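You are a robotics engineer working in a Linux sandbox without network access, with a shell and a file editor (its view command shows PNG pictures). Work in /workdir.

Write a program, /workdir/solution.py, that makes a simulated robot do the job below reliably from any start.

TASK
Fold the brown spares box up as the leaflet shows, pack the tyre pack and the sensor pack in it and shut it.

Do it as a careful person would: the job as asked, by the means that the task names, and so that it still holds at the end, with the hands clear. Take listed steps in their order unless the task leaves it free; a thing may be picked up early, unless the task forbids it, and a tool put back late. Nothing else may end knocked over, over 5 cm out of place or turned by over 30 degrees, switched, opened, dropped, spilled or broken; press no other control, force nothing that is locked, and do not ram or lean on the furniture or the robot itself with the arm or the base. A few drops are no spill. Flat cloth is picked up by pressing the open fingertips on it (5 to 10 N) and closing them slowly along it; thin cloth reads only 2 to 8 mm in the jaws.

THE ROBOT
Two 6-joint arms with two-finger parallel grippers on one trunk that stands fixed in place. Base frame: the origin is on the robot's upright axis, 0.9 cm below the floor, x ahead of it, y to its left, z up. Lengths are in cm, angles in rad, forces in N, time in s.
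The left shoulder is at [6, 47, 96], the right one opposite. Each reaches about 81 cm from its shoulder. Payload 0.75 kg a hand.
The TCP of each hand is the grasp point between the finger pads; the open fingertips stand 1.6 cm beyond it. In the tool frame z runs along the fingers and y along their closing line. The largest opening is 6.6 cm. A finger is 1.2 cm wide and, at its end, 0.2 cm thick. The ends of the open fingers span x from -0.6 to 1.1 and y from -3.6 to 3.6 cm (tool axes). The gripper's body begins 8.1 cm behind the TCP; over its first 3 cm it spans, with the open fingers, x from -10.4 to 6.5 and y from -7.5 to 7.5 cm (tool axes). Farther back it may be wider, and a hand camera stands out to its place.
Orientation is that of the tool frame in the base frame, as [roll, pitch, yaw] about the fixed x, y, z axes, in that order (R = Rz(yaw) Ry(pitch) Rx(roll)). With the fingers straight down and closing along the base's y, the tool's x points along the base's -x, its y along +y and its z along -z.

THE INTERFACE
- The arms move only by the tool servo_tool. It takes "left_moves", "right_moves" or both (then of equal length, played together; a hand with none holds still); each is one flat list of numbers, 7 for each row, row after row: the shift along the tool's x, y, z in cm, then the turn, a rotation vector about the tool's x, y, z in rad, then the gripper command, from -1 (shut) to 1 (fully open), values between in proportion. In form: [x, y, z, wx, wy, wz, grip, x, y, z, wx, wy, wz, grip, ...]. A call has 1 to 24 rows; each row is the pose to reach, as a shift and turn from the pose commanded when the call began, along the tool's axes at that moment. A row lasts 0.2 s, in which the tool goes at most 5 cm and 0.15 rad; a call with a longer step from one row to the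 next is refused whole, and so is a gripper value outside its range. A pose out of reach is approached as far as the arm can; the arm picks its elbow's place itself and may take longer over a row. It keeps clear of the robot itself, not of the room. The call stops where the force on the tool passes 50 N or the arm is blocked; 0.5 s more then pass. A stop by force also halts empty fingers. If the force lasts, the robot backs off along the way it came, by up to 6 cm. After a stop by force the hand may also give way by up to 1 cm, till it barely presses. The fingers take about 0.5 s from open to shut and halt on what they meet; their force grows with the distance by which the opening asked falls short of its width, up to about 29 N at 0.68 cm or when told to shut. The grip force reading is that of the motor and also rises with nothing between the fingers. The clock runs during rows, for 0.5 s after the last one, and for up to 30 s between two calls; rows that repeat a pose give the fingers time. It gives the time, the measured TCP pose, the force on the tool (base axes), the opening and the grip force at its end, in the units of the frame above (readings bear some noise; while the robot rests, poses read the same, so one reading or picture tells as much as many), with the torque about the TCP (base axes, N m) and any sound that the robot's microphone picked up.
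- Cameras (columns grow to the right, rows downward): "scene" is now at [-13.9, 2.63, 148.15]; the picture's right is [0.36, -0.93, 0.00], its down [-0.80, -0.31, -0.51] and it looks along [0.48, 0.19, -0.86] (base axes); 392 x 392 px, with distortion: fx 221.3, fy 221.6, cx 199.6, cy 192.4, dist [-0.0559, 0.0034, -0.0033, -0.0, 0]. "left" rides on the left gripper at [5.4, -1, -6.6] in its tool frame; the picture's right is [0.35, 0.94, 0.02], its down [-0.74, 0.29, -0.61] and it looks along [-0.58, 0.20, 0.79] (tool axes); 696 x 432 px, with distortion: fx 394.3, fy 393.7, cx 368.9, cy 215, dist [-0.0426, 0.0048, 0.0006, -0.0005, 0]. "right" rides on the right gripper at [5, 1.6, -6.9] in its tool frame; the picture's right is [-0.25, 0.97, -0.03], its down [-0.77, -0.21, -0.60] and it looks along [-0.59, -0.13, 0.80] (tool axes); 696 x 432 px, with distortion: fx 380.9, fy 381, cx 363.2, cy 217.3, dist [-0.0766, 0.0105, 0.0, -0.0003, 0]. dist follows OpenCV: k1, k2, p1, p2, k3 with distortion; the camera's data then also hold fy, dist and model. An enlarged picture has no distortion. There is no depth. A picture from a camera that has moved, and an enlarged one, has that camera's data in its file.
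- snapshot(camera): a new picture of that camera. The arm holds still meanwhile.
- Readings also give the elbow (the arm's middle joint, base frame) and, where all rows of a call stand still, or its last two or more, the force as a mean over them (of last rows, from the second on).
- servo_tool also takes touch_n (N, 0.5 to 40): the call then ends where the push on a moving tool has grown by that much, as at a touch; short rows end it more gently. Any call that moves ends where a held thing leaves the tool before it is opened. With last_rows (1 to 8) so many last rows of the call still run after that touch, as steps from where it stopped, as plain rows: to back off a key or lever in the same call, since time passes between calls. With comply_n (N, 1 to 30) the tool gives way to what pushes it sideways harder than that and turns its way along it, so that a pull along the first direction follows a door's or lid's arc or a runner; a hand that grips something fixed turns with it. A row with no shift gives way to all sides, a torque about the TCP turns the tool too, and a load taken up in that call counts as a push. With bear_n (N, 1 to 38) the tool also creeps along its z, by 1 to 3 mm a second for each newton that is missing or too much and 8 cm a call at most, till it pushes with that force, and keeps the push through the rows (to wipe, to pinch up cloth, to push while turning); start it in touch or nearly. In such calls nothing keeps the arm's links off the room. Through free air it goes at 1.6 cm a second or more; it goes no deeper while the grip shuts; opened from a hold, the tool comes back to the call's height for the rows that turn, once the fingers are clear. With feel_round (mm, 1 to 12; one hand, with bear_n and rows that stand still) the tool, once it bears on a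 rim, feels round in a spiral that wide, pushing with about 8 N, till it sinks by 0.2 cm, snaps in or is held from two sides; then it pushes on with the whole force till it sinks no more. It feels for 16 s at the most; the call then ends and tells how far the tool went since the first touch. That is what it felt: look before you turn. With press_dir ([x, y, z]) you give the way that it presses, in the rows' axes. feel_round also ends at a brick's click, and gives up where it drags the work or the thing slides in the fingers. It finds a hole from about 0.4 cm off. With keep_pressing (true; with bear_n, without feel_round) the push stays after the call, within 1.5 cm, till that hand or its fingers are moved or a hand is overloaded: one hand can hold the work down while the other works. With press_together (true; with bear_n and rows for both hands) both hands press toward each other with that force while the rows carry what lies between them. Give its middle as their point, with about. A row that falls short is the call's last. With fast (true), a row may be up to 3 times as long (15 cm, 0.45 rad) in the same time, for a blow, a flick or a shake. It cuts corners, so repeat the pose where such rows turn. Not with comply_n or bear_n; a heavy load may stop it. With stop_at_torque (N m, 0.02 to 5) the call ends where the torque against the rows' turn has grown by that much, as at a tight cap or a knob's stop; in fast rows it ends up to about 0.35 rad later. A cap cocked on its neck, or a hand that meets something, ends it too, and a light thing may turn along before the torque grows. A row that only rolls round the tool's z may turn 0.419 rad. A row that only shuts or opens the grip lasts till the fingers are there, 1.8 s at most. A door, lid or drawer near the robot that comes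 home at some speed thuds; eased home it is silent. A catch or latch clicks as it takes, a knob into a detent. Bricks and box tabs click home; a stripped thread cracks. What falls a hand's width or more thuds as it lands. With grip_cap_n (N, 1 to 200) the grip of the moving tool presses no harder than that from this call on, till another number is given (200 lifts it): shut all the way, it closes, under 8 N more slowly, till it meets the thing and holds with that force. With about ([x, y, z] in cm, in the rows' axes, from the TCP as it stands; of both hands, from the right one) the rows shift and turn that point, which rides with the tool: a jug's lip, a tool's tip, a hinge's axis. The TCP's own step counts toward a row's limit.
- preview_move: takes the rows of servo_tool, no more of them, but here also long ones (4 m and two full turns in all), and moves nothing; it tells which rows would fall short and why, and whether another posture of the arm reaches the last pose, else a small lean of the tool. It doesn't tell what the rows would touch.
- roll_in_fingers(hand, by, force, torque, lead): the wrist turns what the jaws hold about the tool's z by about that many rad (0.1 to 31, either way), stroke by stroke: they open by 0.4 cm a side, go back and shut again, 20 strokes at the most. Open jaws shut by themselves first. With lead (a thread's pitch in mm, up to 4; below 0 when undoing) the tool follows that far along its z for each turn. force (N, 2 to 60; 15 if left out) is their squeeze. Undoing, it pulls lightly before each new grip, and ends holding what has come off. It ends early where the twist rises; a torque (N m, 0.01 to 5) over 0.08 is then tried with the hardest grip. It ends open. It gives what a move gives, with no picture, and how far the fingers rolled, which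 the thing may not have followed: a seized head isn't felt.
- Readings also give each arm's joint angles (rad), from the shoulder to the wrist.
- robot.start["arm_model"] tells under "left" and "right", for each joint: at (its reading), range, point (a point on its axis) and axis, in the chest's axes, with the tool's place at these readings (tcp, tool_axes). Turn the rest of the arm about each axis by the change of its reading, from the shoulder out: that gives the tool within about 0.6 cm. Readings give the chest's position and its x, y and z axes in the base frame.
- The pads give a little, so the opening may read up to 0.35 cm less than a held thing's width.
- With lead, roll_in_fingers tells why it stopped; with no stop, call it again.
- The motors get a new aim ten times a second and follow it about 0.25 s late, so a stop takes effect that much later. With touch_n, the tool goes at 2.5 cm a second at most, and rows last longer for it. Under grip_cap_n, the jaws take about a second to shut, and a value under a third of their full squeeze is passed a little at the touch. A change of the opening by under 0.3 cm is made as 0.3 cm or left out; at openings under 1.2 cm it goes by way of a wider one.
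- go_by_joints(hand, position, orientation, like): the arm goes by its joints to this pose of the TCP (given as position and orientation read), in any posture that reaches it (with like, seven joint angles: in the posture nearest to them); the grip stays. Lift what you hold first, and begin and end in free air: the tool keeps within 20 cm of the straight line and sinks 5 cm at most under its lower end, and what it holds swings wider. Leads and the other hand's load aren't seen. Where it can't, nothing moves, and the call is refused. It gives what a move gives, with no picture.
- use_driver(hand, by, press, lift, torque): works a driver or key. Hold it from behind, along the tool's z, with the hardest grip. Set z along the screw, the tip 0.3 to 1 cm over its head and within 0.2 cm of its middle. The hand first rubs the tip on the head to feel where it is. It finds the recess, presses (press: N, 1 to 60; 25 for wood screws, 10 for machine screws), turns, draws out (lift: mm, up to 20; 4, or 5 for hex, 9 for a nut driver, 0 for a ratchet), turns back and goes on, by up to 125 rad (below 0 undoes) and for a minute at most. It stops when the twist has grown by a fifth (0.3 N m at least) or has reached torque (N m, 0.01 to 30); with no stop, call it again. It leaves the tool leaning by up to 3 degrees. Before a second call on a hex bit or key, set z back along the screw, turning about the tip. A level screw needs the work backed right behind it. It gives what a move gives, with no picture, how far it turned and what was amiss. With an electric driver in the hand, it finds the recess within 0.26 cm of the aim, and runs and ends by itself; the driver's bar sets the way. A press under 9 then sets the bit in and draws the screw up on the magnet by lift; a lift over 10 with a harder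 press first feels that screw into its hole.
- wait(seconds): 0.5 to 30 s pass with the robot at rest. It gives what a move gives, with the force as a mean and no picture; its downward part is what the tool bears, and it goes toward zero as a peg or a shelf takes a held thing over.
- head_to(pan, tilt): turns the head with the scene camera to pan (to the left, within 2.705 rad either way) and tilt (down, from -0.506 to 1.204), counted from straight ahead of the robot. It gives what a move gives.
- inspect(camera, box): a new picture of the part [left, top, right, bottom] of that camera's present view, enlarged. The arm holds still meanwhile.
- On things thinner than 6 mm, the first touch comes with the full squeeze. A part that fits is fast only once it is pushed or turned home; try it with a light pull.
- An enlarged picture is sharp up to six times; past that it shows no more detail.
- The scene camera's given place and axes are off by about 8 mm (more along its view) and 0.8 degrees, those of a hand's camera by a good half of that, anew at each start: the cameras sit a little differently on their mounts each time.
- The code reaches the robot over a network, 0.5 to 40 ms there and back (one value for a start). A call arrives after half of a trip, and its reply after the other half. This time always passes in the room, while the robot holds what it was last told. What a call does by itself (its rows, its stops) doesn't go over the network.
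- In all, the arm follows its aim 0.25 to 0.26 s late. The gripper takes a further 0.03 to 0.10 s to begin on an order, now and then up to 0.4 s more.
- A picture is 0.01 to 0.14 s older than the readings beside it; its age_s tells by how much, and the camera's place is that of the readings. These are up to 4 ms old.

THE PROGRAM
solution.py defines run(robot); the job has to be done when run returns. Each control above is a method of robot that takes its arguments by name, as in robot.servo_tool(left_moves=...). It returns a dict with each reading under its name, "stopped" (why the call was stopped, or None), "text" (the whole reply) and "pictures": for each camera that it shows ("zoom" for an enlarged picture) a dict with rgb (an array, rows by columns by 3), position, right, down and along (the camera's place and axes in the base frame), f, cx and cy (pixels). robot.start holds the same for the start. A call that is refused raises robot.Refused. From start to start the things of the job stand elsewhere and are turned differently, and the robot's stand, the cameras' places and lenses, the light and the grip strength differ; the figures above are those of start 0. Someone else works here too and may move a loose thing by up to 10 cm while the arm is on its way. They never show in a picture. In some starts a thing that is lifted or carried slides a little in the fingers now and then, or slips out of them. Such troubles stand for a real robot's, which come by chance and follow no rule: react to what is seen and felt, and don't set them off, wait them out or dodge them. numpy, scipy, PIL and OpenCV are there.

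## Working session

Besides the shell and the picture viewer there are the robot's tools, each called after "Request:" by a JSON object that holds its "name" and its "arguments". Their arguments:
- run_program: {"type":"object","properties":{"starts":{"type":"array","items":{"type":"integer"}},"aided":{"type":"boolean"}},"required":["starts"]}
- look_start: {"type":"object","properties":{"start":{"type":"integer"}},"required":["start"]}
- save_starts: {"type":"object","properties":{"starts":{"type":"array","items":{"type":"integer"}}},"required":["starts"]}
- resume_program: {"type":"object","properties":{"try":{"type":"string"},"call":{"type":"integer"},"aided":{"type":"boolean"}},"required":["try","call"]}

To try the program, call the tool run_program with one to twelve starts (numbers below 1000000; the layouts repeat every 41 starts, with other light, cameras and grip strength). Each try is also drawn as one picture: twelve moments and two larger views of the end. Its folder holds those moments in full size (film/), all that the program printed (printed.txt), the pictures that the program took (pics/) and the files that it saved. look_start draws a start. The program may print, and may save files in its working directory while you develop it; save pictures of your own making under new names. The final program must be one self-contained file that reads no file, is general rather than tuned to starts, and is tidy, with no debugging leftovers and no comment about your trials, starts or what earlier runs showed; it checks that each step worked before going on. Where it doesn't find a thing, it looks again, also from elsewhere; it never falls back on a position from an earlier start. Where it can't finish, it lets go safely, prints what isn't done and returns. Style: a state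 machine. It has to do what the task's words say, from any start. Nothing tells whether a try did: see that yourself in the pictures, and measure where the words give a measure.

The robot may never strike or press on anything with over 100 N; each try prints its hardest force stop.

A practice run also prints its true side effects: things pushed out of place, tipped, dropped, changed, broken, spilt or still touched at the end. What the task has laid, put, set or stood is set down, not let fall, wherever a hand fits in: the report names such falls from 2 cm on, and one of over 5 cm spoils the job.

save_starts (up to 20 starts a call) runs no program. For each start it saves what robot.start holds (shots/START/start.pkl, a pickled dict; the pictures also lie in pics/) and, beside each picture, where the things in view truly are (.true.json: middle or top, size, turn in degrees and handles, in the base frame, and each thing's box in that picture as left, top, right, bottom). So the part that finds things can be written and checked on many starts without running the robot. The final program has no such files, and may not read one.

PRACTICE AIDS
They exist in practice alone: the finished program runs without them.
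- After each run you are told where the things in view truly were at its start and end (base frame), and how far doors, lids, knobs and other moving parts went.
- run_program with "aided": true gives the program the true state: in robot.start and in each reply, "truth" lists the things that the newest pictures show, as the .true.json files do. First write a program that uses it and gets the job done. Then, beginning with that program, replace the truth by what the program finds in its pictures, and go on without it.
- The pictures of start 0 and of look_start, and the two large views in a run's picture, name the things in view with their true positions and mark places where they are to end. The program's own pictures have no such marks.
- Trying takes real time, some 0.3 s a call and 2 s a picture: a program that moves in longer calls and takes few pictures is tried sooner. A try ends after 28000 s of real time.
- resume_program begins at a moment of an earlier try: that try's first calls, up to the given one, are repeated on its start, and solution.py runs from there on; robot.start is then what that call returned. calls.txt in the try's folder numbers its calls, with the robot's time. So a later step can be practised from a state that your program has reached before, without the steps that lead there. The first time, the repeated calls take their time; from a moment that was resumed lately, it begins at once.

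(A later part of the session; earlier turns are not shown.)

Request:
{"name": "run_program", "arguments": {"starts": [54,56,58,60,63,64,66,83,85,87]}}

```text
start 54: the program ran to its end; ended at 1120 s after 668 calls; force stops 1, the hardest at 50 N; side effects: spares box front is still touched; spares box inner is still touched; picture: runs/116_start54/film.png
truly, at the start (base frame, cm): brown spares box middle [32.4, 9.2, 73.2], turned -16.0 degrees; tyre pack middle [50.4, -21.5, 74.0], turned -26.0 degrees; brown spares box inside top [32.5, 9.4, 73.3], turned -16.0 degrees; sensor pack middle [30.5, -18.0, 73.9], turned 65.0 degrees; brown spares box back wall middle [35.5, 20.1, 73.2], turned to -0.0 degrees (shut 90.0, open 0.0); brown spares box left side middle [21.5, 12.3, 73.2], turned to -0.0 degrees (shut 90.0, open 0.0); brown spares box left back ear middle [24.6, 23.1, 73.2], turned to 0.0 degrees (shut 90.0, open 0.0); brown spares box right side middle [43.3, 6.1, 73.2], turned to -0.0 degrees (shut 90.0, open 0.0); brown spares box inner wall middle [27.7, -7.4, 73.2], turned to -0.0 degrees (shut 90.0, open 0.0); brown spares box right front ear middle [40.2, -4.7, 73.2], turned to -0.0 degrees (shut 90.0, open 0.0); brown spares box right back ear middle [46.3, 17.0, 73.2], turned to 0.0 degrees (shut 90.0, open 0.0); brown spares box wall top middle [28.5, -4.6, 73.2], turned to -0.0 degrees (shut 90.0, open 0.0); brown spares box front wall middle [29.3, -1.7, 73.2], turned to -0.0 degrees (shut 90.0, open 0.0); brown spares box lid middle [38.4, 30.5, 73.2], turned to 0.0 degrees (shut 90.0, open 0.0); brown spares box left lid wing middle [28.6, 33.6, 73.2], turned to 0.0 degrees (shut 90.0, open 0.0); brown spares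 box right lid wing middle [48.4, 28.0, 73.2], turned to 0.0 degrees (shut 90.0, open 0.0)
truly, at the end (base frame, cm): brown spares box middle [32.1, -41.9, 95.8], turned 1.0 degrees; tyre pack middle [52.7, -39.3, 74.0], turned -170.0 degrees; brown spares box inside top [32.1, -41.7, 95.9], turned 1.0 degrees; sensor pack middle [30.1, -36.4, 73.9], turned 24.0 degrees; brown spares box front wall middle [32.1, -49.7, 100.6], turned to 89.6 degrees (shut 90.0, open 0.0); brown spares box inner wall middle [32.1, -48.7, 100.7], turned to 109.5 degrees (shut 90.0, open 0.0); brown spares box wall top middle [32.0, -48.7, 103.2], turned to 63.5 degrees (shut 90.0, open 0.0); brown spares box left front ear middle [26.3, -49.4, 100.5], turned to 89.6 degrees (shut 90.0, open 0.0); brown spares box right front ear middle [37.9, -49.3, 100.6], turned to 89.6 degrees (shut 90.0, open 0.0); brown spares box left side middle [23.3, -41.4, 98.3], turned to 88.1 degrees (shut 90.0, open 0.0); brown spares box right side middle [40.8, -41.2, 98.5], turned to 88.0 degrees (shut 90.0, open 0.0); brown spares box left back ear middle [26.1, -33.3, 96.3], turned to 89.7 degrees (shut 90.0, open 0.0); brown spares box right back ear middle [37.8, -33.3, 96.5], turned to 92.5 degrees (shut 90.0, open 0.0); brown spares box back wall middle [32.0, -31.0, 92.9], turned to -2.2 degrees (shut 90.0, open 0.0); brown spares box lid middle [31.8, -20.5, 93.8], turned to 28.0 degrees (shut 90.0, open 0.0); brown spares box left lid wing middle [21.6, -20.4, 94.3], turned to 18.0 degrees (shut 90.0, open 0.0)
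truly, parts that move: brown spares box back wall turns from 90 (shut) to 0 (open) degrees: -0 at the start, -2.2 to 4.4 on the way, -2.2 at the end; brown spares box left side turns from 90 (shut) to 0 (open) degrees: -0 at the start, -0 to 145.5 on the way, 88.1 at the end; brown spares box left back ear turns from 90 (shut) to 0 (open) degrees: 0 at the start, -25.7 to 153.5 on the way, 89.7 at the end; brown spares box right side turns from 90 (shut) to 0 (open) degrees: -0 at the start, -0 to 142.7 on the way, 88 at the end; brown spares box inner wall turns from 90 (shut) to 0 (open) degrees: -0 at the start, -0 to 119.3 on the way, 109.5 at the end; brown spares box right front ear turns from 90 (shut) to 0 (open) degrees: -0 at the start, -18.1 to 139.4 on the way, 89.6 at the end; brown spares box right back ear turns from 90 (shut) to 0 (open) degrees: 0 at the start, -18 to 156 on the way, 92.5 at the end; brown spares box wall top turns from 90 (shut) to 0 (open) degrees: -0 at the start, -0 to 84.9 on the way, 63.5 at the end
clear: the sensor pack has moved
fold: stopped in row 9 (right hand): the force on the tool passed its limit at 50 N (the readings are from after the stop); the commanded pose is now the measured one
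look: the box does not look as expected
look: the box does not look as expected
look: the box does not look as expected
look: the box does not look as expected
look: the box does not look as expected
look: the box does not look as expected
look: the box does not look as expected
look: the box does not look as expected
look: the box does not look as expected
look: the box does not look as expected
look: the box does not look as expected
look: the box does not look as expected
look: the box does not look as expected
Stopped, because "recover" was tried too often. Not done: roll, lock, near wing, far wing, back wall lift, flap, back wall, shut, tyre pack, sensor pack.

start 56: the program ran to its end; ended at 1112 s after 587 calls; force stops 0; side effects: none; picture: runs/116_start56/film.png
truly, at the start (base frame, cm): brown spares box middle [36.1, 11.3, 75.0], turned -2.0 degrees; tyre pack middle [46.7, -19.3, 75.7], turned 137.0 degrees; brown spares box inside top [36.1, 11.5, 75.2], turned -2.0 degrees; sensor pack middle [57.9, -11.5, 75.8], turned 85.0 degrees; brown spares box back wall middle [36.5, 22.6, 75.0], turned to -0.0 degrees (shut 90.0, open 0.0); brown spares box left back ear middle [25.2, 22.9, 75.0], turned to 0.0 degrees (shut 90.0, open 0.0); brown spares box right back ear middle [47.8, 22.2, 75.0], turned to 0.0 degrees (shut 90.0, open 0.0); brown spares box lid middle [36.8, 33.4, 75.0], turned to 0.0 degrees (shut 90.0, open 0.0); brown spares box inner wall middle [35.5, -6.0, 75.0], turned to -0.0 degrees (shut 90.0, open 0.0); brown spares box left side middle [24.8, 11.7, 75.0], turned to -0.0 degrees (shut 90.0, open 0.0); brown spares box right side middle [47.4, 10.9, 75.0], turned to -0.0 degrees (shut 90.0, open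 0.0); brown spares box wall top middle [35.6, -3.0, 75.0], turned to -0.0 degrees (shut 90.0, open 0.0); brown spares box left lid wing middle [26.6, 34.1, 75.0], turned to 0.0 degrees (shut 90.0, open 0.0); brown spares box right lid wing middle [47.1, 33.4, 75.0], turned to 0.0 degrees (shut 90.0, open 0.0); brown spares box front wall middle [35.7, 0.0, 75.0], turned to -0.0 degrees (shut 90.0, open 0.0); brown spares box right front ear middle [47.0, -0.3, 75.0], turned to -0.0 degrees (shut 90.0, open 0.0)
truly, at the end (base frame, cm): brown spares box middle [41.7, -8.3, 75.0], turned 2.0 degrees; brown spares box inside top [41.7, -8.2, 75.2], turned 2.0 degrees; brown spares box wall top middle [42.0, -16.7, 80.3], turned to 85.9 degrees (shut 90.0, open 0.0); brown spares box left front ear middle [36.3, -16.9, 77.7], turned to 89.6 degrees (shut 90.0, open 0.0); brown spares box front wall middle [42.0, -17.0, 77.7], turned to 89.5 degrees (shut 90.0, open 0.0); brown spares box inner wall middle [42.0, -16.3, 77.8], turned to 93.3 degrees (shut 90.0, open 0.0); brown spares box lid flap middle [42.0, -15.9, 78.1], turned to 87.4 degrees (shut 90.0, open 0.0); spares box leaflet middle [69.1, 30.4, 88.1], turned -83.0 degrees
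truly, parts that move: brown spares box back wall turns from 90 (shut) to 0 (open) degrees: -0 at the start, -3 to 90.5 on the way, 87.7 at the end; brown spares box left back ear turns from 90 (shut) to 0 (open) degrees: 0 at the start, -27.7 to 158.3 on the way, 90.4 at the end; brown spares box right back ear turns from 90 (shut) to 0 (open) degrees: 0 at the start, -22 to 152.2 on the way, 90 at the end; brown spares box lid turns from 90 (shut) to 0 (open) degrees: 0 at the start, 0 to 92.3 on the way, 92.3 at the end; brown spares box inner wall turns from 90 (shut) to 0 (open) degrees: -0 at the start, -0 to 108.8 on the way, 93.3 at the end; brown spares box left side turns from 90 (shut) to 0 (open) degrees: -0 at the start, -0.1 to 146.2 on the way, 89.3 at the end; brown spares box right side turns from 90 (shut) to 0 (open) degrees: -0 at the start, -0 to 144.1 on the way, 89.3 at the end; brown spares box wall top turns from 90 (shut) to 0 (open) degrees: -0 at the start, -0 to 107.1 on the way, 85.9 at the end
The box is folded, packed and shut.

start 58: the program ran to its end; ended at 1105 s after 587 calls; force stops 0; side effects: none; picture: runs/116_start58/film.png
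truly, at the start (base frame, cm): brown spares box middle [41.1, 6.8, 74.9], turned 3.0 degrees; tyre pack middle [51.0, -18.3, 75.6], turned 11.0 degrees; brown spares box inside top [41.1, 6.9, 75.0], turned 3.0 degrees; sensor pack middle [30.1, -17.4, 75.6], turned -112.0 degrees; brown spares box left front ear middle [30.5, -5.1, 74.9], turned to -0.0 degrees (shut 90.0, open 0.0); brown spares box inner wall middle [42.1, -10.5, 74.9], turned to -0.0 degrees (shut 90.0, open 0.0); brown spares box wall top middle [42.0, -7.5, 74.9], turned to -0.0 degrees (shut 90.0, open 0.0); brown spares box front wall middle [41.8, -4.6, 74.9], turned to -0.0 degrees (shut 90.0, open 0.0); brown spares box left side middle [29.8, 6.1, 74.9], turned to -0.0 degrees (shut 90.0, open 0.0); brown spares box left back ear middle [29.2, 17.3, 74.9], turned to 0.0 degrees (shut 90.0, open 0.0); brown spares box right front ear middle [53.1, -3.8, 74.9], turned to -0.0 degrees (shut 90.0, open 0.0); brown spares box back wall middle [40.5, 18.1, 74.9], turned to -0.0 degrees (shut 90.0, open 0.0); brown spares box left lid wing middle [29.6, 28.6, 74.9], turned to 0.0 degrees (shut 90.0, open 0.0); brown spares box right side middle [52.4, 7.4, 74.9], turned to -0.0 degrees (shut 90.0, open 0.0); brown spares box lid middle [39.8, 28.8, 74.9], turned to 0.0 degrees (shut 90.0, open 0.0); brown spares box right back ear middle [51.7, 18.7, 74.9], turned to 0.0 degrees (shut 90.0, open 0.0)
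truly, at the end (base frame, cm): brown spares box middle [39.6, -6.5, 74.9], turned -5.0 degrees; brown spares box inside top [39.6, -6.4, 75.0], turned -5.0 degrees; brown spares box wall top middle [38.9, -14.8, 80.2], turned to 82.8 degrees (shut 90.0, open 0.0); brown spares box left front ear middle [33.2, -14.4, 77.6], turned to 89.6 degrees (shut 90.0, open 0.0); brown spares box front wall middle [38.9, -15.2, 77.5], turned to 89.5 degrees (shut 90.0, open 0.0); brown spares box inner wall middle [38.9, -14.5, 77.7], turned to 96.3 degrees (shut 90.0, open 0.0); brown spares box lid flap middle [39.0, -14.0, 78.0], turned to 87.5 degrees (shut 90.0, open 0.0)
truly, parts that move: brown spares box left front ear turns from 90 (shut) to 0 (open) degrees: -0 at the start, -23.7 to 147.3 on the way, 89.6 at the end; brown spares box inner wall turns from 90 (shut) to 0 (open) degrees: -0 at the start, -0 to 108 on the way, 96.3 at the end; brown spares box wall top turns from 90 (shut) to 0 (open) degrees: -0 at the start, -0 to 100.2 on the way, 82.8 at the end; brown spares box front wall turns from 90 (shut) to 0 (open) degrees: -0 at the start, -0 to 91.3 on the way, 89.5 at the end; brown spares box left side turns from 90 (shut) to 0 (open) degrees: -0 at the start, -0.1 to 144.7 on the way, 89.3 at the end; brown spares box left back ear turns from 90 (shut) to 0 (open) degrees: 0 at the start, -23.7 to 152.3 on the way, 89.7 at the end; brown spares box right front ear turns from 90 (shut) to 0 (open) degrees: -0 at the start, -14.8 to 138 on the way, 89.6 at the end; brown spares box back wall turns from 90 (shut) to 0 (open) degrees: -0 at the start, -3.2 to 90.5 on the way, 87.6 at the end
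The box is folded, packed and shut.

start 60: the program ran to its end; ended at 1382 s after 727 calls; force stops 0; side effects: none; picture: runs/116_start60/film.png
truly, at the start (base frame, cm): brown spares box middle [31.2, 11.1, 73.9], turned 5.0 degrees; tyre pack middle [43.9, -13.5, 74.6], turned -33.0 degrees; brown spares box inside top [31.2, 11.3, 74.0], turned 5.0 degrees; sensor pack middle [33.2, -37.3, 74.6], turned 112.0 degrees; brown spares box right side middle [42.5, 12.0, 73.9], turned to -0.0 degrees (shut 90.0, open 0.0); brown spares box back wall middle [30.3, 22.4, 73.9], turned to -0.0 degrees (shut 90.0, open 0.0); brown spares box front wall middle [32.1, -0.2, 73.9], turned to -0.0 degrees (shut 90.0, open 0.0); brown spares box right back ear middle [41.6, 23.2, 73.9], turned to 0.0 degrees (shut 90.0, open 0.0); brown spares box left side middle [20.0, 10.2, 73.9], turned to -0.0 degrees (shut 90.0, open 0.0); brown spares box right front ear middle [43.4, 0.8, 73.9], turned to -0.0 degrees (shut 90.0, open 0.0); brown spares box wall top middle [32.4, -3.2, 73.9], turned to -0.0 degrees (shut 90.0, open 0.0); brown spares box inner wall middle [32.6, -6.1, 73.9], turned to -0.0 degrees (shut 90.0, open 0.0); brown spares box left front ear middle [20.9, -1.0, 73.9], turned to -0.0 degrees (shut 90.0, open 0.0); brown spares box lid middle [29.5, 33.1, 73.9], turned to 0.0 degrees (shut 90.0, open 0.0); brown spares box right lid wing middle [39.7, 34.3, 73.9], turned to 0.0 degrees (shut 90.0, open 0.0); spares box leaflet middle [66.0, 15.6, 87.0], turned -68.0 degrees
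truly, at the end (base frame, cm): brown spares box middle [40.2, -8.7, 73.9], turned 11.0 degrees; tyre pack middle [37.1, -9.0, 74.9], turned 98.0 degrees; brown spares box inside top [40.2, -8.6, 74.0], turned 11.0 degrees; brown spares box left front ear middle [36.2, -18.0, 76.5], turned to 89.6 degrees (shut 90.0, open 0.0); brown spares box wall top middle [41.8, -16.9, 79.2], turned to 82.4 degrees (shut 90.0, open 0.0); brown spares box front wall middle [41.9, -17.2, 76.5], turned to 89.5 degrees (shut 90.0, open 0.0); brown spares box inner wall middle [41.7, -16.5, 76.6], turned to 96.7 degrees (shut 90.0, open 0.0); brown spares box lid flap middle [41.7, -16.2, 76.9], turned to 89.9 degrees (shut 90.0, open 0.0)
truly, parts that move: brown spares box right side turns from 90 (shut) to 0 (open) degrees: -0 at the start, -0 to 141.1 on the way, 89.2 at the end; brown spares box back wall turns from 90 (shut) to 0 (open) degrees: -0 at the start, -2.9 to 90.5 on the way, 90 at the end; brown spares box front wall turns from 90 (shut) to 0 (open) degrees: -0 at the start, -0 to 91.9 on the way, 89.5 at the end; brown spares box right back ear turns from 90 (shut) to 0 (open) degrees: 0 at the start, -13.5 to 151.2 on the way, 89.6 at the end; brown spares box left side turns from 90 (shut) to 0 (open) degrees: -0 at the start, -0 to 142 on the way, 89.2 at the end; brown spares box right front ear turns from 90 (shut) to 0 (open) degrees: -0 at the start, -13.5 to 139.7 on the way, 89.6 at the end; brown spares box wall top turns from 90 (shut) to 0 (open) degrees: -0 at the start, -0.1 to 108 on the way, 82.4 at the end; brown spares box inner wall turns from 90 (shut) to 0 (open) degrees: -0 at the start, -0 to 109.7 on the way, 96.7 at the end
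shift: stopped in row 11 (right hand): the arm was blocked (hand on something outside); the commanded pose is now the measured one
The box is folded, packed and shut.

start 63: the program ran to its end; ended at 1160 s after 635 calls; force stops 0; side effects: none; picture: runs/116_start63/film.png
truly, at the start (base frame, cm): brown spares box middle [41.0, 8.4, 75.0], turned -46.0 degrees; tyre pack middle [40.4, -23.5, 75.8], turned 87.0 degrees; brown spares box inside top [41.1, 8.5, 75.1], turned -46.0 degrees; sensor pack middle [30.8, -16.4, 75.8], turned 48.0 degrees; brown spares box right front ear middle [40.7, -7.6, 75.0], turned to -0.0 degrees (shut 90.0, open 0.0); brown spares box left front ear middle [25.0, 8.7, 75.0], turned to -0.0 degrees (shut 90.0, open 0.0); brown spares box left side middle [33.1, 16.5, 75.0], turned to -0.0 degrees (shut 90.0, open 0.0); brown spares box front wall middle [32.8, 0.5, 75.0], turned to -0.0 degrees (shut 90.0, open 0.0); brown spares box wall top middle [30.6, -1.5, 75.0], turned to -0.0 degrees (shut 90.0, open 0.0); brown spares box right side middle [48.8, 0.2, 75.0], turned to -0.0 degrees (shut 90.0, open 0.0); brown spares box inner wall middle [28.5, -3.6, 75.0], turned to -0.0 degrees (shut 90.0, open 0.0); brown spares box left back ear middle [41.3, 24.3, 75.0], turned to 0.0 degrees (shut 90.0, open 0.0); brown spares box back wall middle [49.1, 16.2, 75.0], turned to -0.0 degrees (shut 90.0, open 0.0); spares box leaflet middle [71.5, -2.8, 88.1], turned -119.0 degrees; brown spares box right back ear middle [56.9, 8.0, 75.0], turned to 0.0 degrees (shut 90.0, open 0.0); brown spares box left lid wing middle [50.1, 31.3, 75.0], turned to 0.0 degrees (shut 90.0, open 0.0)
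truly, at the end (base frame, cm): brown spares box middle [38.6, -6.9, 75.0], turned -8.0 degrees; brown spares box inside top [38.7, -6.7, 75.1], turned -8.0 degrees; brown spares box wall top middle [37.5, -15.1, 80.3], turned to 84.5 degrees (shut 90.0, open 0.0); brown spares box front wall middle [37.4, -15.5, 77.7], turned to 89.5 degrees (shut 90.0, open 0.0); brown spares box left front ear middle [31.8, -14.3, 77.7], turned to 89.6 degrees (shut 90.0, open 0.0); brown spares box inner wall middle [37.5, -14.7, 77.8], turned to 94.7 degrees (shut 90.0, open 0.0); brown spares box lid flap middle [37.6, -14.3, 78.1], turned to 87.6 degrees (shut 90.0, open 0.0); brown spares box right front ear middle [43.2, -15.9, 77.7], turned to 89.6 degrees (shut 90.0, open 0.0)
truly, parts that move: brown spares box right front ear turns from 90 (shut) to 0 (open) degrees: -0 at the start, -7.4 to 142.3 on the way, 89.6 at the end; brown spares box left front ear turns from 90 (shut) to 0 (open) degrees: -0 at the start, -22.7 to 150.9 on the way, 89.6 at the end; brown spares box left side turns from 90 (shut) to 0 (open) degrees: -0 at the start, -0 to 144.3 on the way, 89.3 at the end; brown spares box front wall turns from 90 (shut) to 0 (open) degrees: -0 at the start, -0 to 90.9 on the way, 89.5 at the end; brown spares box wall top turns from 90 (shut) to 0 (open) degrees: -0 at the start, -0 to 101.5 on the way, 84.5 at the end; brown spares box right side turns from 90 (shut) to 0 (open) degrees: -0 at the start, -0 to 138.2 on the way, 89.3 at the end; brown spares box inner wall turns from 90 (shut) to 0 (open) degrees: -0 at the start, -0 to 108.8 on the way, 94.7 at the end; brown spares box left back ear turns from 90 (shut) to 0 (open) degrees: 0 at the start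, -22.6 to 153.4 on the way, 89.8 at the end
The box is folded, packed and shut.

start 64: the program ran to its end; ended at 1400 s after 765 calls; force stops 1, the hardest at 50 N; side effects: none; picture: runs/116_start64/film.png
truly, at the start (base frame, cm): brown spares box middle [43.7, 10.7, 75.1], turned 45.0 degrees; tyre pack middle [37.9, -15.8, 75.9], turned 151.0 degrees; brown spares box inside top [43.5, 10.8, 75.2], turned 45.0 degrees; sensor pack middle [53.5, -17.1, 75.8], turned 113.0 degrees; brown spares box back wall middle [35.7, 18.7, 75.1], turned to -0.0 degrees (shut 90.0, open 0.0); brown spares box left back ear middle [27.7, 10.7, 75.1], turned to 0.0 degrees (shut 90.0, open 0.0); brown spares box lid middle [28.1, 26.4, 75.1], turned to 0.0 degrees (shut 90.0, open 0.0); brown spares box left lid wing middle [20.6, 19.5, 75.1], turned to 0.0 degrees (shut 90.0, open 0.0); brown spares box left side middle [35.6, 2.7, 75.1], turned to 0.0 degrees (shut 90.0, open 0.0); brown spares box right back ear middle [43.8, 26.6, 75.1], turned to 0.0 degrees (shut 90.0, open 0.0); brown spares box right lid wing middle [35.2, 33.9, 75.1], turned to 0.0 degrees (shut 90.0, open 0.0); brown spares box right side middle [51.7, 18.6, 75.1], turned to -0.0 degrees (shut 90.0, open 0.0); brown spares box lid flap middle [20.9, 33.8, 75.1], turned to 0.0 degrees (shut 90.0, open 0.0); brown spares box front wall middle [51.6, 2.6, 75.1], turned to -0.0 degrees (shut 90.0, open 0.0); brown spares box left front ear middle [43.5, -5.3, 75.1], turned to -0.0 degrees (shut 90.0, open 0.0); brown spares box wall top middle [53.7, 0.5, 75.1], turned to -0.0 degrees (shut 90.0, open 0.0)
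truly, at the end (base frame, cm): brown spares box middle [39.4, -3.3, 75.1], turned 4.0 degrees; tyre pack middle [36.6, -3.7, 76.2], turned -88.0 degrees; sensor pack middle [42.5, -3.2, 76.1], turned 94.0 degrees; brown spares box wall top middle [39.9, -11.6, 80.5], turned to 78.4 degrees (shut 90.0, open 0.0); brown spares box left front ear middle [34.2, -12.0, 77.8], turned to 89.6 degrees (shut 90.0, open 0.0)
truly, parts that move: brown spares box back wall turns from 90 (shut) to 0 (open) degrees: -0 at the start, -2.7 to 90.6 on the way, 88.2 at the end; brown spares box left back ear turns from 90 (shut) to 0 (open) degrees: 0 at the start, -25.7 to 159.8 on the way, 94.6 at the end; brown spares box lid turns from 90 (shut) to 0 (open) degrees: 0 at the start, 0 to 91.6 on the way, 91.6 at the end; brown spares box left lid wing turns from 90 (shut) to 0 (open) degrees: 0 at the start, 0 to 162.4 on the way, 94.3 at the end; brown spares box left side turns from 90 (shut) to 0 (open) degrees: 0 at the start, -0.1 to 145.4 on the way, 89.2 at the end; brown spares box right back ear turns from 90 (shut) to 0 (open) degrees: 0 at the start, -14 to 153.9 on the way, 91.3 at the end; brown spares box right lid wing turns from 90 (shut) to 0 (open) degrees: 0 at the start, 0 to 163.1 on the way, 96.9 at the end; brown spares box right side turns from 90 (shut) to 0 (open) degrees: -0 at the start, -0 to 141.4 on the way, 89.2 at the end
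fold: stopped in row 9 (right hand): the force on the tool passed its limit at 50 N (the readings are from after the stop); the commanded pose is now the measured one
The box is folded, packed and shut.

start 66: the program ran to its end; ended at 1134 s after 595 calls; force stops 1, the hardest at 50 N; side effects: none; picture: runs/116_start66/film.png
truly, at the start (base frame, cm): brown spares box middle [32.5, 6.9, 74.8], turned 24.0 degrees; tyre pack middle [44.4, -16.4, 75.5], turned -61.0 degrees; brown spares box inside top [32.4, 7.0, 74.9], turned 24.0 degrees; sensor pack middle [34.8, -18.0, 75.5], turned -132.0 degrees; brown spares box right side middle [42.8, 11.4, 74.8], turned to -0.0 degrees (shut 90.0, open 0.0); brown spares box front wall middle [37.0, -3.5, 74.8], turned to -0.0 degrees (shut 90.0, open 0.0); brown spares box back wall middle [27.9, 17.2, 74.8], turned to -0.0 degrees (shut 90.0, open 0.0); brown spares box wall top middle [38.2, -6.3, 74.8], turned to -0.0 degrees (shut 90.0, open 0.0); brown spares box left side middle [22.1, 2.3, 74.8], turned to 0.0 degrees (shut 90.0, open 0.0); brown spares box right front ear middle [47.3, 1.1, 74.8], turned to -0.0 degrees (shut 90.0, open 0.0); brown spares box right back ear middle [38.3, 21.7, 74.8], turned to 0.0 degrees (shut 90.0, open 0.0); brown spares box inner wall middle [39.4, -9.0, 74.8], turned to -0.0 degrees (shut 90.0, open 0.0); brown spares box left front ear middle [26.6, -8.0, 74.8], turned to -0.0 degrees (shut 90.0, open 0.0); brown spares box lid middle [23.6, 27.1, 74.8], turned to -0.0 degrees (shut 90.0, open 0.0); brown spares box right lid wing middle [32.8, 31.6, 74.8], turned to 0.0 degrees (shut 90.0, open 0.0); spares box leaflet middle [64.8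, 18.0, 87.9], turned -85.0 degrees
truly, at the end (base frame, cm): brown spares box middle [40.6, -1.9, 74.8], turned 13.0 degrees; brown spares box inside top [40.5, -1.8, 74.9], turned 13.0 degrees
truly, parts that move: brown spares box right side turns from 90 (shut) to 0 (open) degrees: -0 at the start, -0 to 142.2 on the way, 89.2 at the end; brown spares box front wall turns from 90 (shut) to 0 (open) degrees: -0 at the start, -0 to 90.7 on the way, 89.5 at the end; brown spares box back wall turns from 90 (shut) to 0 (open) degrees: -0 at the start, -3 to 90.5 on the way, 87.6 at the end; brown spares box wall top turns from 90 (shut) to 0 (open) degrees: -0 at the start, -0 to 100.6 on the way, 83.2 at the end; brown spares box left side turns from 90 (shut) to 0 (open) degrees: 0 at the start, 0 to 146.6 on the way, 89.2 at the end; brown spares box right front ear turns from 90 (shut) to 0 (open) degrees: -0 at the start, -16.7 to 139.6 on the way, 89.6 at the end; brown spares box right back ear turns from 90 (shut) to 0 (open) degrees: 0 at the start, -16.6 to 152.1 on the way, 89.6 at the end; brown spares box inner wall turns from 90 (shut) to 0 (open) degrees: -0 at the start, -0 to 109.1 on the way, 96 at the end
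one view is left out: the blank is not clear in the picture
fold: stopped in row 8 (right hand): the force on the tool passed its limit at 50 N (the readings are from after the stop); the commanded pose is now the measured one
The box is folded, packed and shut.

start 83: the program ran to its end; ended at 1132 s after 604 calls; force stops 1, the hardest at 50 N; side effects: none; picture: runs/116_start83/film.png
truly, at the start (base frame, cm): brown spares box middle [46.5, 9.8, 74.0], turned -9.0 degrees; tyre pack middle [38.0, -14.6, 74.7], turned -71.0 degrees; brown spares box inside top [46.6, 10.0, 74.1], turned -9.0 degrees; sensor pack middle [33.5, -27.1, 74.7], turned -150.0 degrees; brown spares box inner wall middle [43.9, -7.2, 74.0], turned to -0.0 degrees (shut 90.0, open 0.0); brown spares box left front ear middle [33.6, 0.5, 74.0], turned to -0.0 degrees (shut 90.0, open 0.0); brown spares box wall top middle [44.3, -4.3, 74.0], turned to -0.0 degrees (shut 90.0, open 0.0); brown spares box left side middle [35.4, 11.6, 74.0], turned to 0.0 degrees (shut 90.0, open 0.0); brown spares box front wall middle [44.8, -1.3, 74.0], turned to -0.0 degrees (shut 90.0, open 0.0); brown spares box left back ear middle [37.1, 22.7, 74.0], turned to 0.0 degrees (shut 90.0, open 0.0); brown spares box right front ear middle [56.0, -3.0, 74.0], turned to -0.0 degrees (shut 90.0, open 0.0); brown spares box back wall middle [48.3, 21.0, 74.0], turned to -0.0 degrees (shut 90.0, open 0.0); brown spares box left lid wing middle [39.9, 33.6, 74.0], turned to 0.0 degrees (shut 90.0, open 0.0); brown spares box right side middle [57.7, 8.1, 74.0], turned to -0.0 degrees (shut 90.0, open 0.0); brown spares box lid middle [50.0, 31.7, 74.0], turned to 0.0 degrees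 (shut 90.0, open 0.0)
truly, at the end (base frame, cm): brown spares box middle [40.3, -9.4, 74.0], turned -1.0 degrees; brown spares box wall top middle [40.3, -17.8, 79.3], turned to 83.7 degrees (shut 90.0, open 0.0); brown spares box front wall middle [40.3, -18.1, 76.6], turned to 89.5 degrees (shut 90.0, open 0.0); brown spares box inner wall middle [40.3, -17.4, 76.7], turned to 95.5 degrees (shut 90.0, open 0.0); brown spares box lid flap middle [40.3, -17.0, 77.1], turned to 87.6 degrees (shut 90.0, open 0.0)
truly, parts that move: brown spares box inner wall turns from 90 (shut) to 0 (open) degrees: -0 at the start, -0 to 111.9 on the way, 95.5 at the end; brown spares box left front ear turns from 90 (shut) to 0 (open) degrees: -0 at the start, -25 to 146.7 on the way, 89.6 at the end; brown spares box wall top turns from 90 (shut) to 0 (open) degrees: -0 at the start, -0 to 109.2 on the way, 83.7 at the end; brown spares box left side turns from 90 (shut) to 0 (open) degrees: 0 at the start, 0 to 145.2 on the way, 89.3 at the end; brown spares box front wall turns from 90 (shut) to 0 (open) degrees: -0 at the start, -0 to 91.4 on the way, 89.5 at the end; brown spares box left back ear turns from 90 (shut) to 0 (open) degrees: 0 at the start, -25 to 158.5 on the way, 90.3 at the end; brown spares box right front ear turns from 90 (shut) to 0 (open) degrees: -0 at the start, -14 to 140.1 on the way, 89.6 at the end; brown spares box back wall turns from 90 (shut) to 0 (open) degrees: -0 at the start, -3.1 to 90.5 on the way, 87.7 at the end
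fold: stopped in row 8 (right hand): the force on the tool passed its limit at 50 N (the readings are from after the stop); the commanded pose is now the measured one
The box is folded, packed and shut.

start 85: the program ran to its end; ended at 1078 s after 571 calls; force stops 0; side effects: none; picture: runs/116_start85/film.png
truly, at the start (base frame, cm): brown spares box middle [42.1, 2.8, 75.0], turned -10.0 degrees; tyre pack middle [34.6, -28.0, 75.7], turned -159.0 degrees; brown spares box inside top [42.1, 3.0, 75.2], turned -10.0 degrees; sensor pack middle [57.8, -31.5, 75.8], turned 72.0 degrees; brown spares box left side middle [30.9, 4.8, 75.0], turned to -0.0 degrees (shut 90.0, open 0.0); brown spares box left front ear middle [29.0, -6.3, 75.0], turned to -0.0 degrees (shut 90.0, open 0.0); brown spares box left back ear middle [32.9, 15.9, 75.0], turned to 0.0 degrees (shut 90.0, open 0.0); brown spares box inner wall middle [39.1, -14.1, 75.0], turned to -0.0 degrees (shut 90.0, open 0.0); brown spares box front wall middle [40.1, -8.3, 75.0], turned to -0.0 degrees (shut 90.0, open 0.0); brown spares box wall top middle [39.6, -11.3, 75.0], turned to -0.0 degrees (shut 90.0, open 0.0); brown spares box back wall middle [44.1, 14.0, 75.0], turned to -0.0 degrees (shut 90.0, open 0.0); brown spares box right front ear middle [51.2, -10.2, 75.0], turned to -0.0 degrees (shut 90.0, open 0.0); brown spares box right side middle [53.2, 0.9, 75.0], turned to -0.0 degrees (shut 90.0, open 0.0); brown spares box left lid wing middle [35.9, 26.8, 75.0], turned to 0.0 degrees (shut 90.0, open 0.0); brown spares box lid middle [46.0, 24.6, 75.0], turned to 0.0 degrees (shut 90.0, open 0.0); brown spares box right back ear middle [55.2, 11.9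, 75.0], turned to 0.0 degrees (shut 90.0, open 0.0)
truly, at the end (base frame, cm): brown spares box middle [39.5, -6.4, 75.0], turned -5.0 degrees; tyre pack middle [36.7, -5.9, 76.0], turned -96.0 degrees; brown spares box inside top [39.5, -6.2, 75.2], turned -5.0 degrees; sensor pack middle [42.6, -6.5, 76.1], turned 85.0 degrees; brown spares box wall top middle [38.8, -14.7, 80.3], turned to 86.2 degrees (shut 90.0, open 0.0); brown spares box front wall middle [38.7, -15.0, 77.7], turned to 89.5 degrees (shut 90.0, open 0.0); brown spares box left front ear middle [33.0, -14.2, 77.7], turned to 89.6 degrees (shut 90.0, open 0.0); brown spares box inner wall middle [38.8, -14.3, 77.8], turned to 93.0 degrees (shut 90.0, open 0.0); brown spares box lid flap middle [38.8, -13.9, 78.1], turned to 87.6 degrees (shut 90.0, open 0.0); brown spares box right front ear middle [44.5, -15.2, 77.7], turned to 89.6 degrees (shut 90.0, open 0.0)
truly, parts that move: brown spares box left side turns from 90 (shut) to 0 (open) degrees: -0 at the start, -0 to 146.6 on the way, 89.3 at the end; brown spares box left front ear turns from 90 (shut) to 0 (open) degrees: -0 at the start, -27.9 to 146.4 on the way, 89.6 at the end; brown spares box left back ear turns from 90 (shut) to 0 (open) degrees: 0 at the start, -27.9 to 154.8 on the way, 91.1 at the end; brown spares box inner wall turns from 90 (shut) to 0 (open) degrees: -0 at the start, -0 to 102.9 on the way, 93 at the end; brown spares box front wall turns from 90 (shut) to 0 (open) degrees: -0 at the start, -0 to 91.4 on the way, 89.5 at the end; brown spares box wall top turns from 90 (shut) to 0 (open) degrees: -0 at the start, -0 to 104.9 on the way, 86.2 at the end; brown spares box back wall turns from 90 (shut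) to 0 (open) degrees: -0 at the start, -3.1 to 90.5 on the way, 87.8 at the end; brown spares box right front ear turns from 90 (shut) to 0 (open) degrees: -0 at the start, -22.6 to 138.8 on the way, 89.6 at the end
The box is folded, packed and shut.

start 87: the program ran to its end; ended at 1155 s after 613 calls; force stops 0; side effects: none; picture: runs/116_start87/film.png
truly, at the start (base frame, cm): brown spares box middle [38.3, 27.9, 74.4], turned 14.0 degrees; tyre pack middle [55.2, -0.5, 75.1], turned -55.0 degrees; brown spares box inside top [38.2, 28.1, 74.6], turned 14.0 degrees; sensor pack middle [48.1, -4.3, 75.1], turned 80.0 degrees; brown spares box front wall middle [41.0, 16.9, 74.4], turned to -0.0 degrees (shut 90.0, open 0.0); brown spares box right side middle [49.3, 30.6, 74.4], turned to -0.0 degrees (shut 90.0, open 0.0); brown spares box left side middle [27.3, 25.2, 74.4], turned to -0.0 degrees (shut 90.0, open 0.0); brown spares box wall top middle [41.7, 14.0, 74.4], turned to -0.0 degrees (shut 90.0, open 0.0); brown spares box back wall middle [35.5, 38.9, 74.4], turned to -0.0 degrees (shut 90.0, open 0.0); brown spares box right front ear middle [51.9, 19.7, 74.4], turned to -0.0 degrees (shut 90.0, open 0.0); brown spares box inner wall middle [42.4, 11.2, 74.4], turned to -0.0 degrees (shut 90.0, open 0.0); brown spares box left front ear middle [30.0, 14.3, 74.4], turned to -0.0 degrees (shut 90.0, open 0.0); brown spares box right back ear middle [46.5, 41.6, 74.4], turned to 0.0 degrees (shut 90.0, open 0.0); brown spares box left back ear middle [24.6, 36.1, 74.4], turned to 0.0 degrees (shut 90.0, open 0.0); brown spares box lid middle [32.9, 49.4, 74.4], turned to 0.0 degrees (shut 90.0, open 0.0); brown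 spares box right lid wing middle [42.8, 52.2, 74.4], turned to 0.0 degrees (shut 90.0, open 0.0)
truly, at the end (base frame, cm): brown spares box middle [41.6, -7.7, 74.4], turned 10.0 degrees; tyre pack middle [38.8, -8.3, 75.4], turned 99.0 degrees; brown spares box inside top [41.5, -7.5, 74.6], turned 10.0 degrees; brown spares box wall top middle [43.0, -15.9, 79.8], turned to 82.8 degrees (shut 90.0, open 0.0); brown spares box front wall middle [43.0, -16.2, 77.1], turned to 89.5 degrees (shut 90.0, open 0.0); brown spares box inner wall middle [42.9, -15.5, 77.2], turned to 96.3 degrees (shut 90.0, open 0.0); brown spares box lid flap middle [42.8, -15.1, 77.6], turned to 87.7 degrees (shut 90.0, open 0.0)
truly, parts that move: brown spares box front wall turns from 90 (shut) to 0 (open) degrees: -0 at the start, -0 to 91.4 on the way, 89.5 at the end; brown spares box right side turns from 90 (shut) to 0 (open) degrees: -0 at the start, -0 to 141.1 on the way, 90.2 at the end; brown spares box left side turns from 90 (shut) to 0 (open) degrees: -0 at the start, -0 to 145.4 on the way, 89.2 at the end; brown spares box wall top turns from 90 (shut) to 0 (open) degrees: -0 at the start, -0 to 100.9 on the way, 82.8 at the end; brown spares box back wall turns from 90 (shut) to 0 (open) degrees: -0 at the start, -3.2 to 90.6 on the way, 87.6 at the end; brown spares box right front ear turns from 90 (shut) to 0 (open) degrees: -0 at the start, -13.4 to 140.5 on the way, 89.6 at the end; brown spares box inner wall turns from 90 (shut) to 0 (open) degrees: -0 at the start, -0 to 110.8 on the way, 96.3 at the end; brown spares box left front ear turns from 90 (shut) to 0 (open) degrees: -0 at the start, -25.5 to 147.6 on the way, 89.6 at the end
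The box is folded, packed and shut.
```

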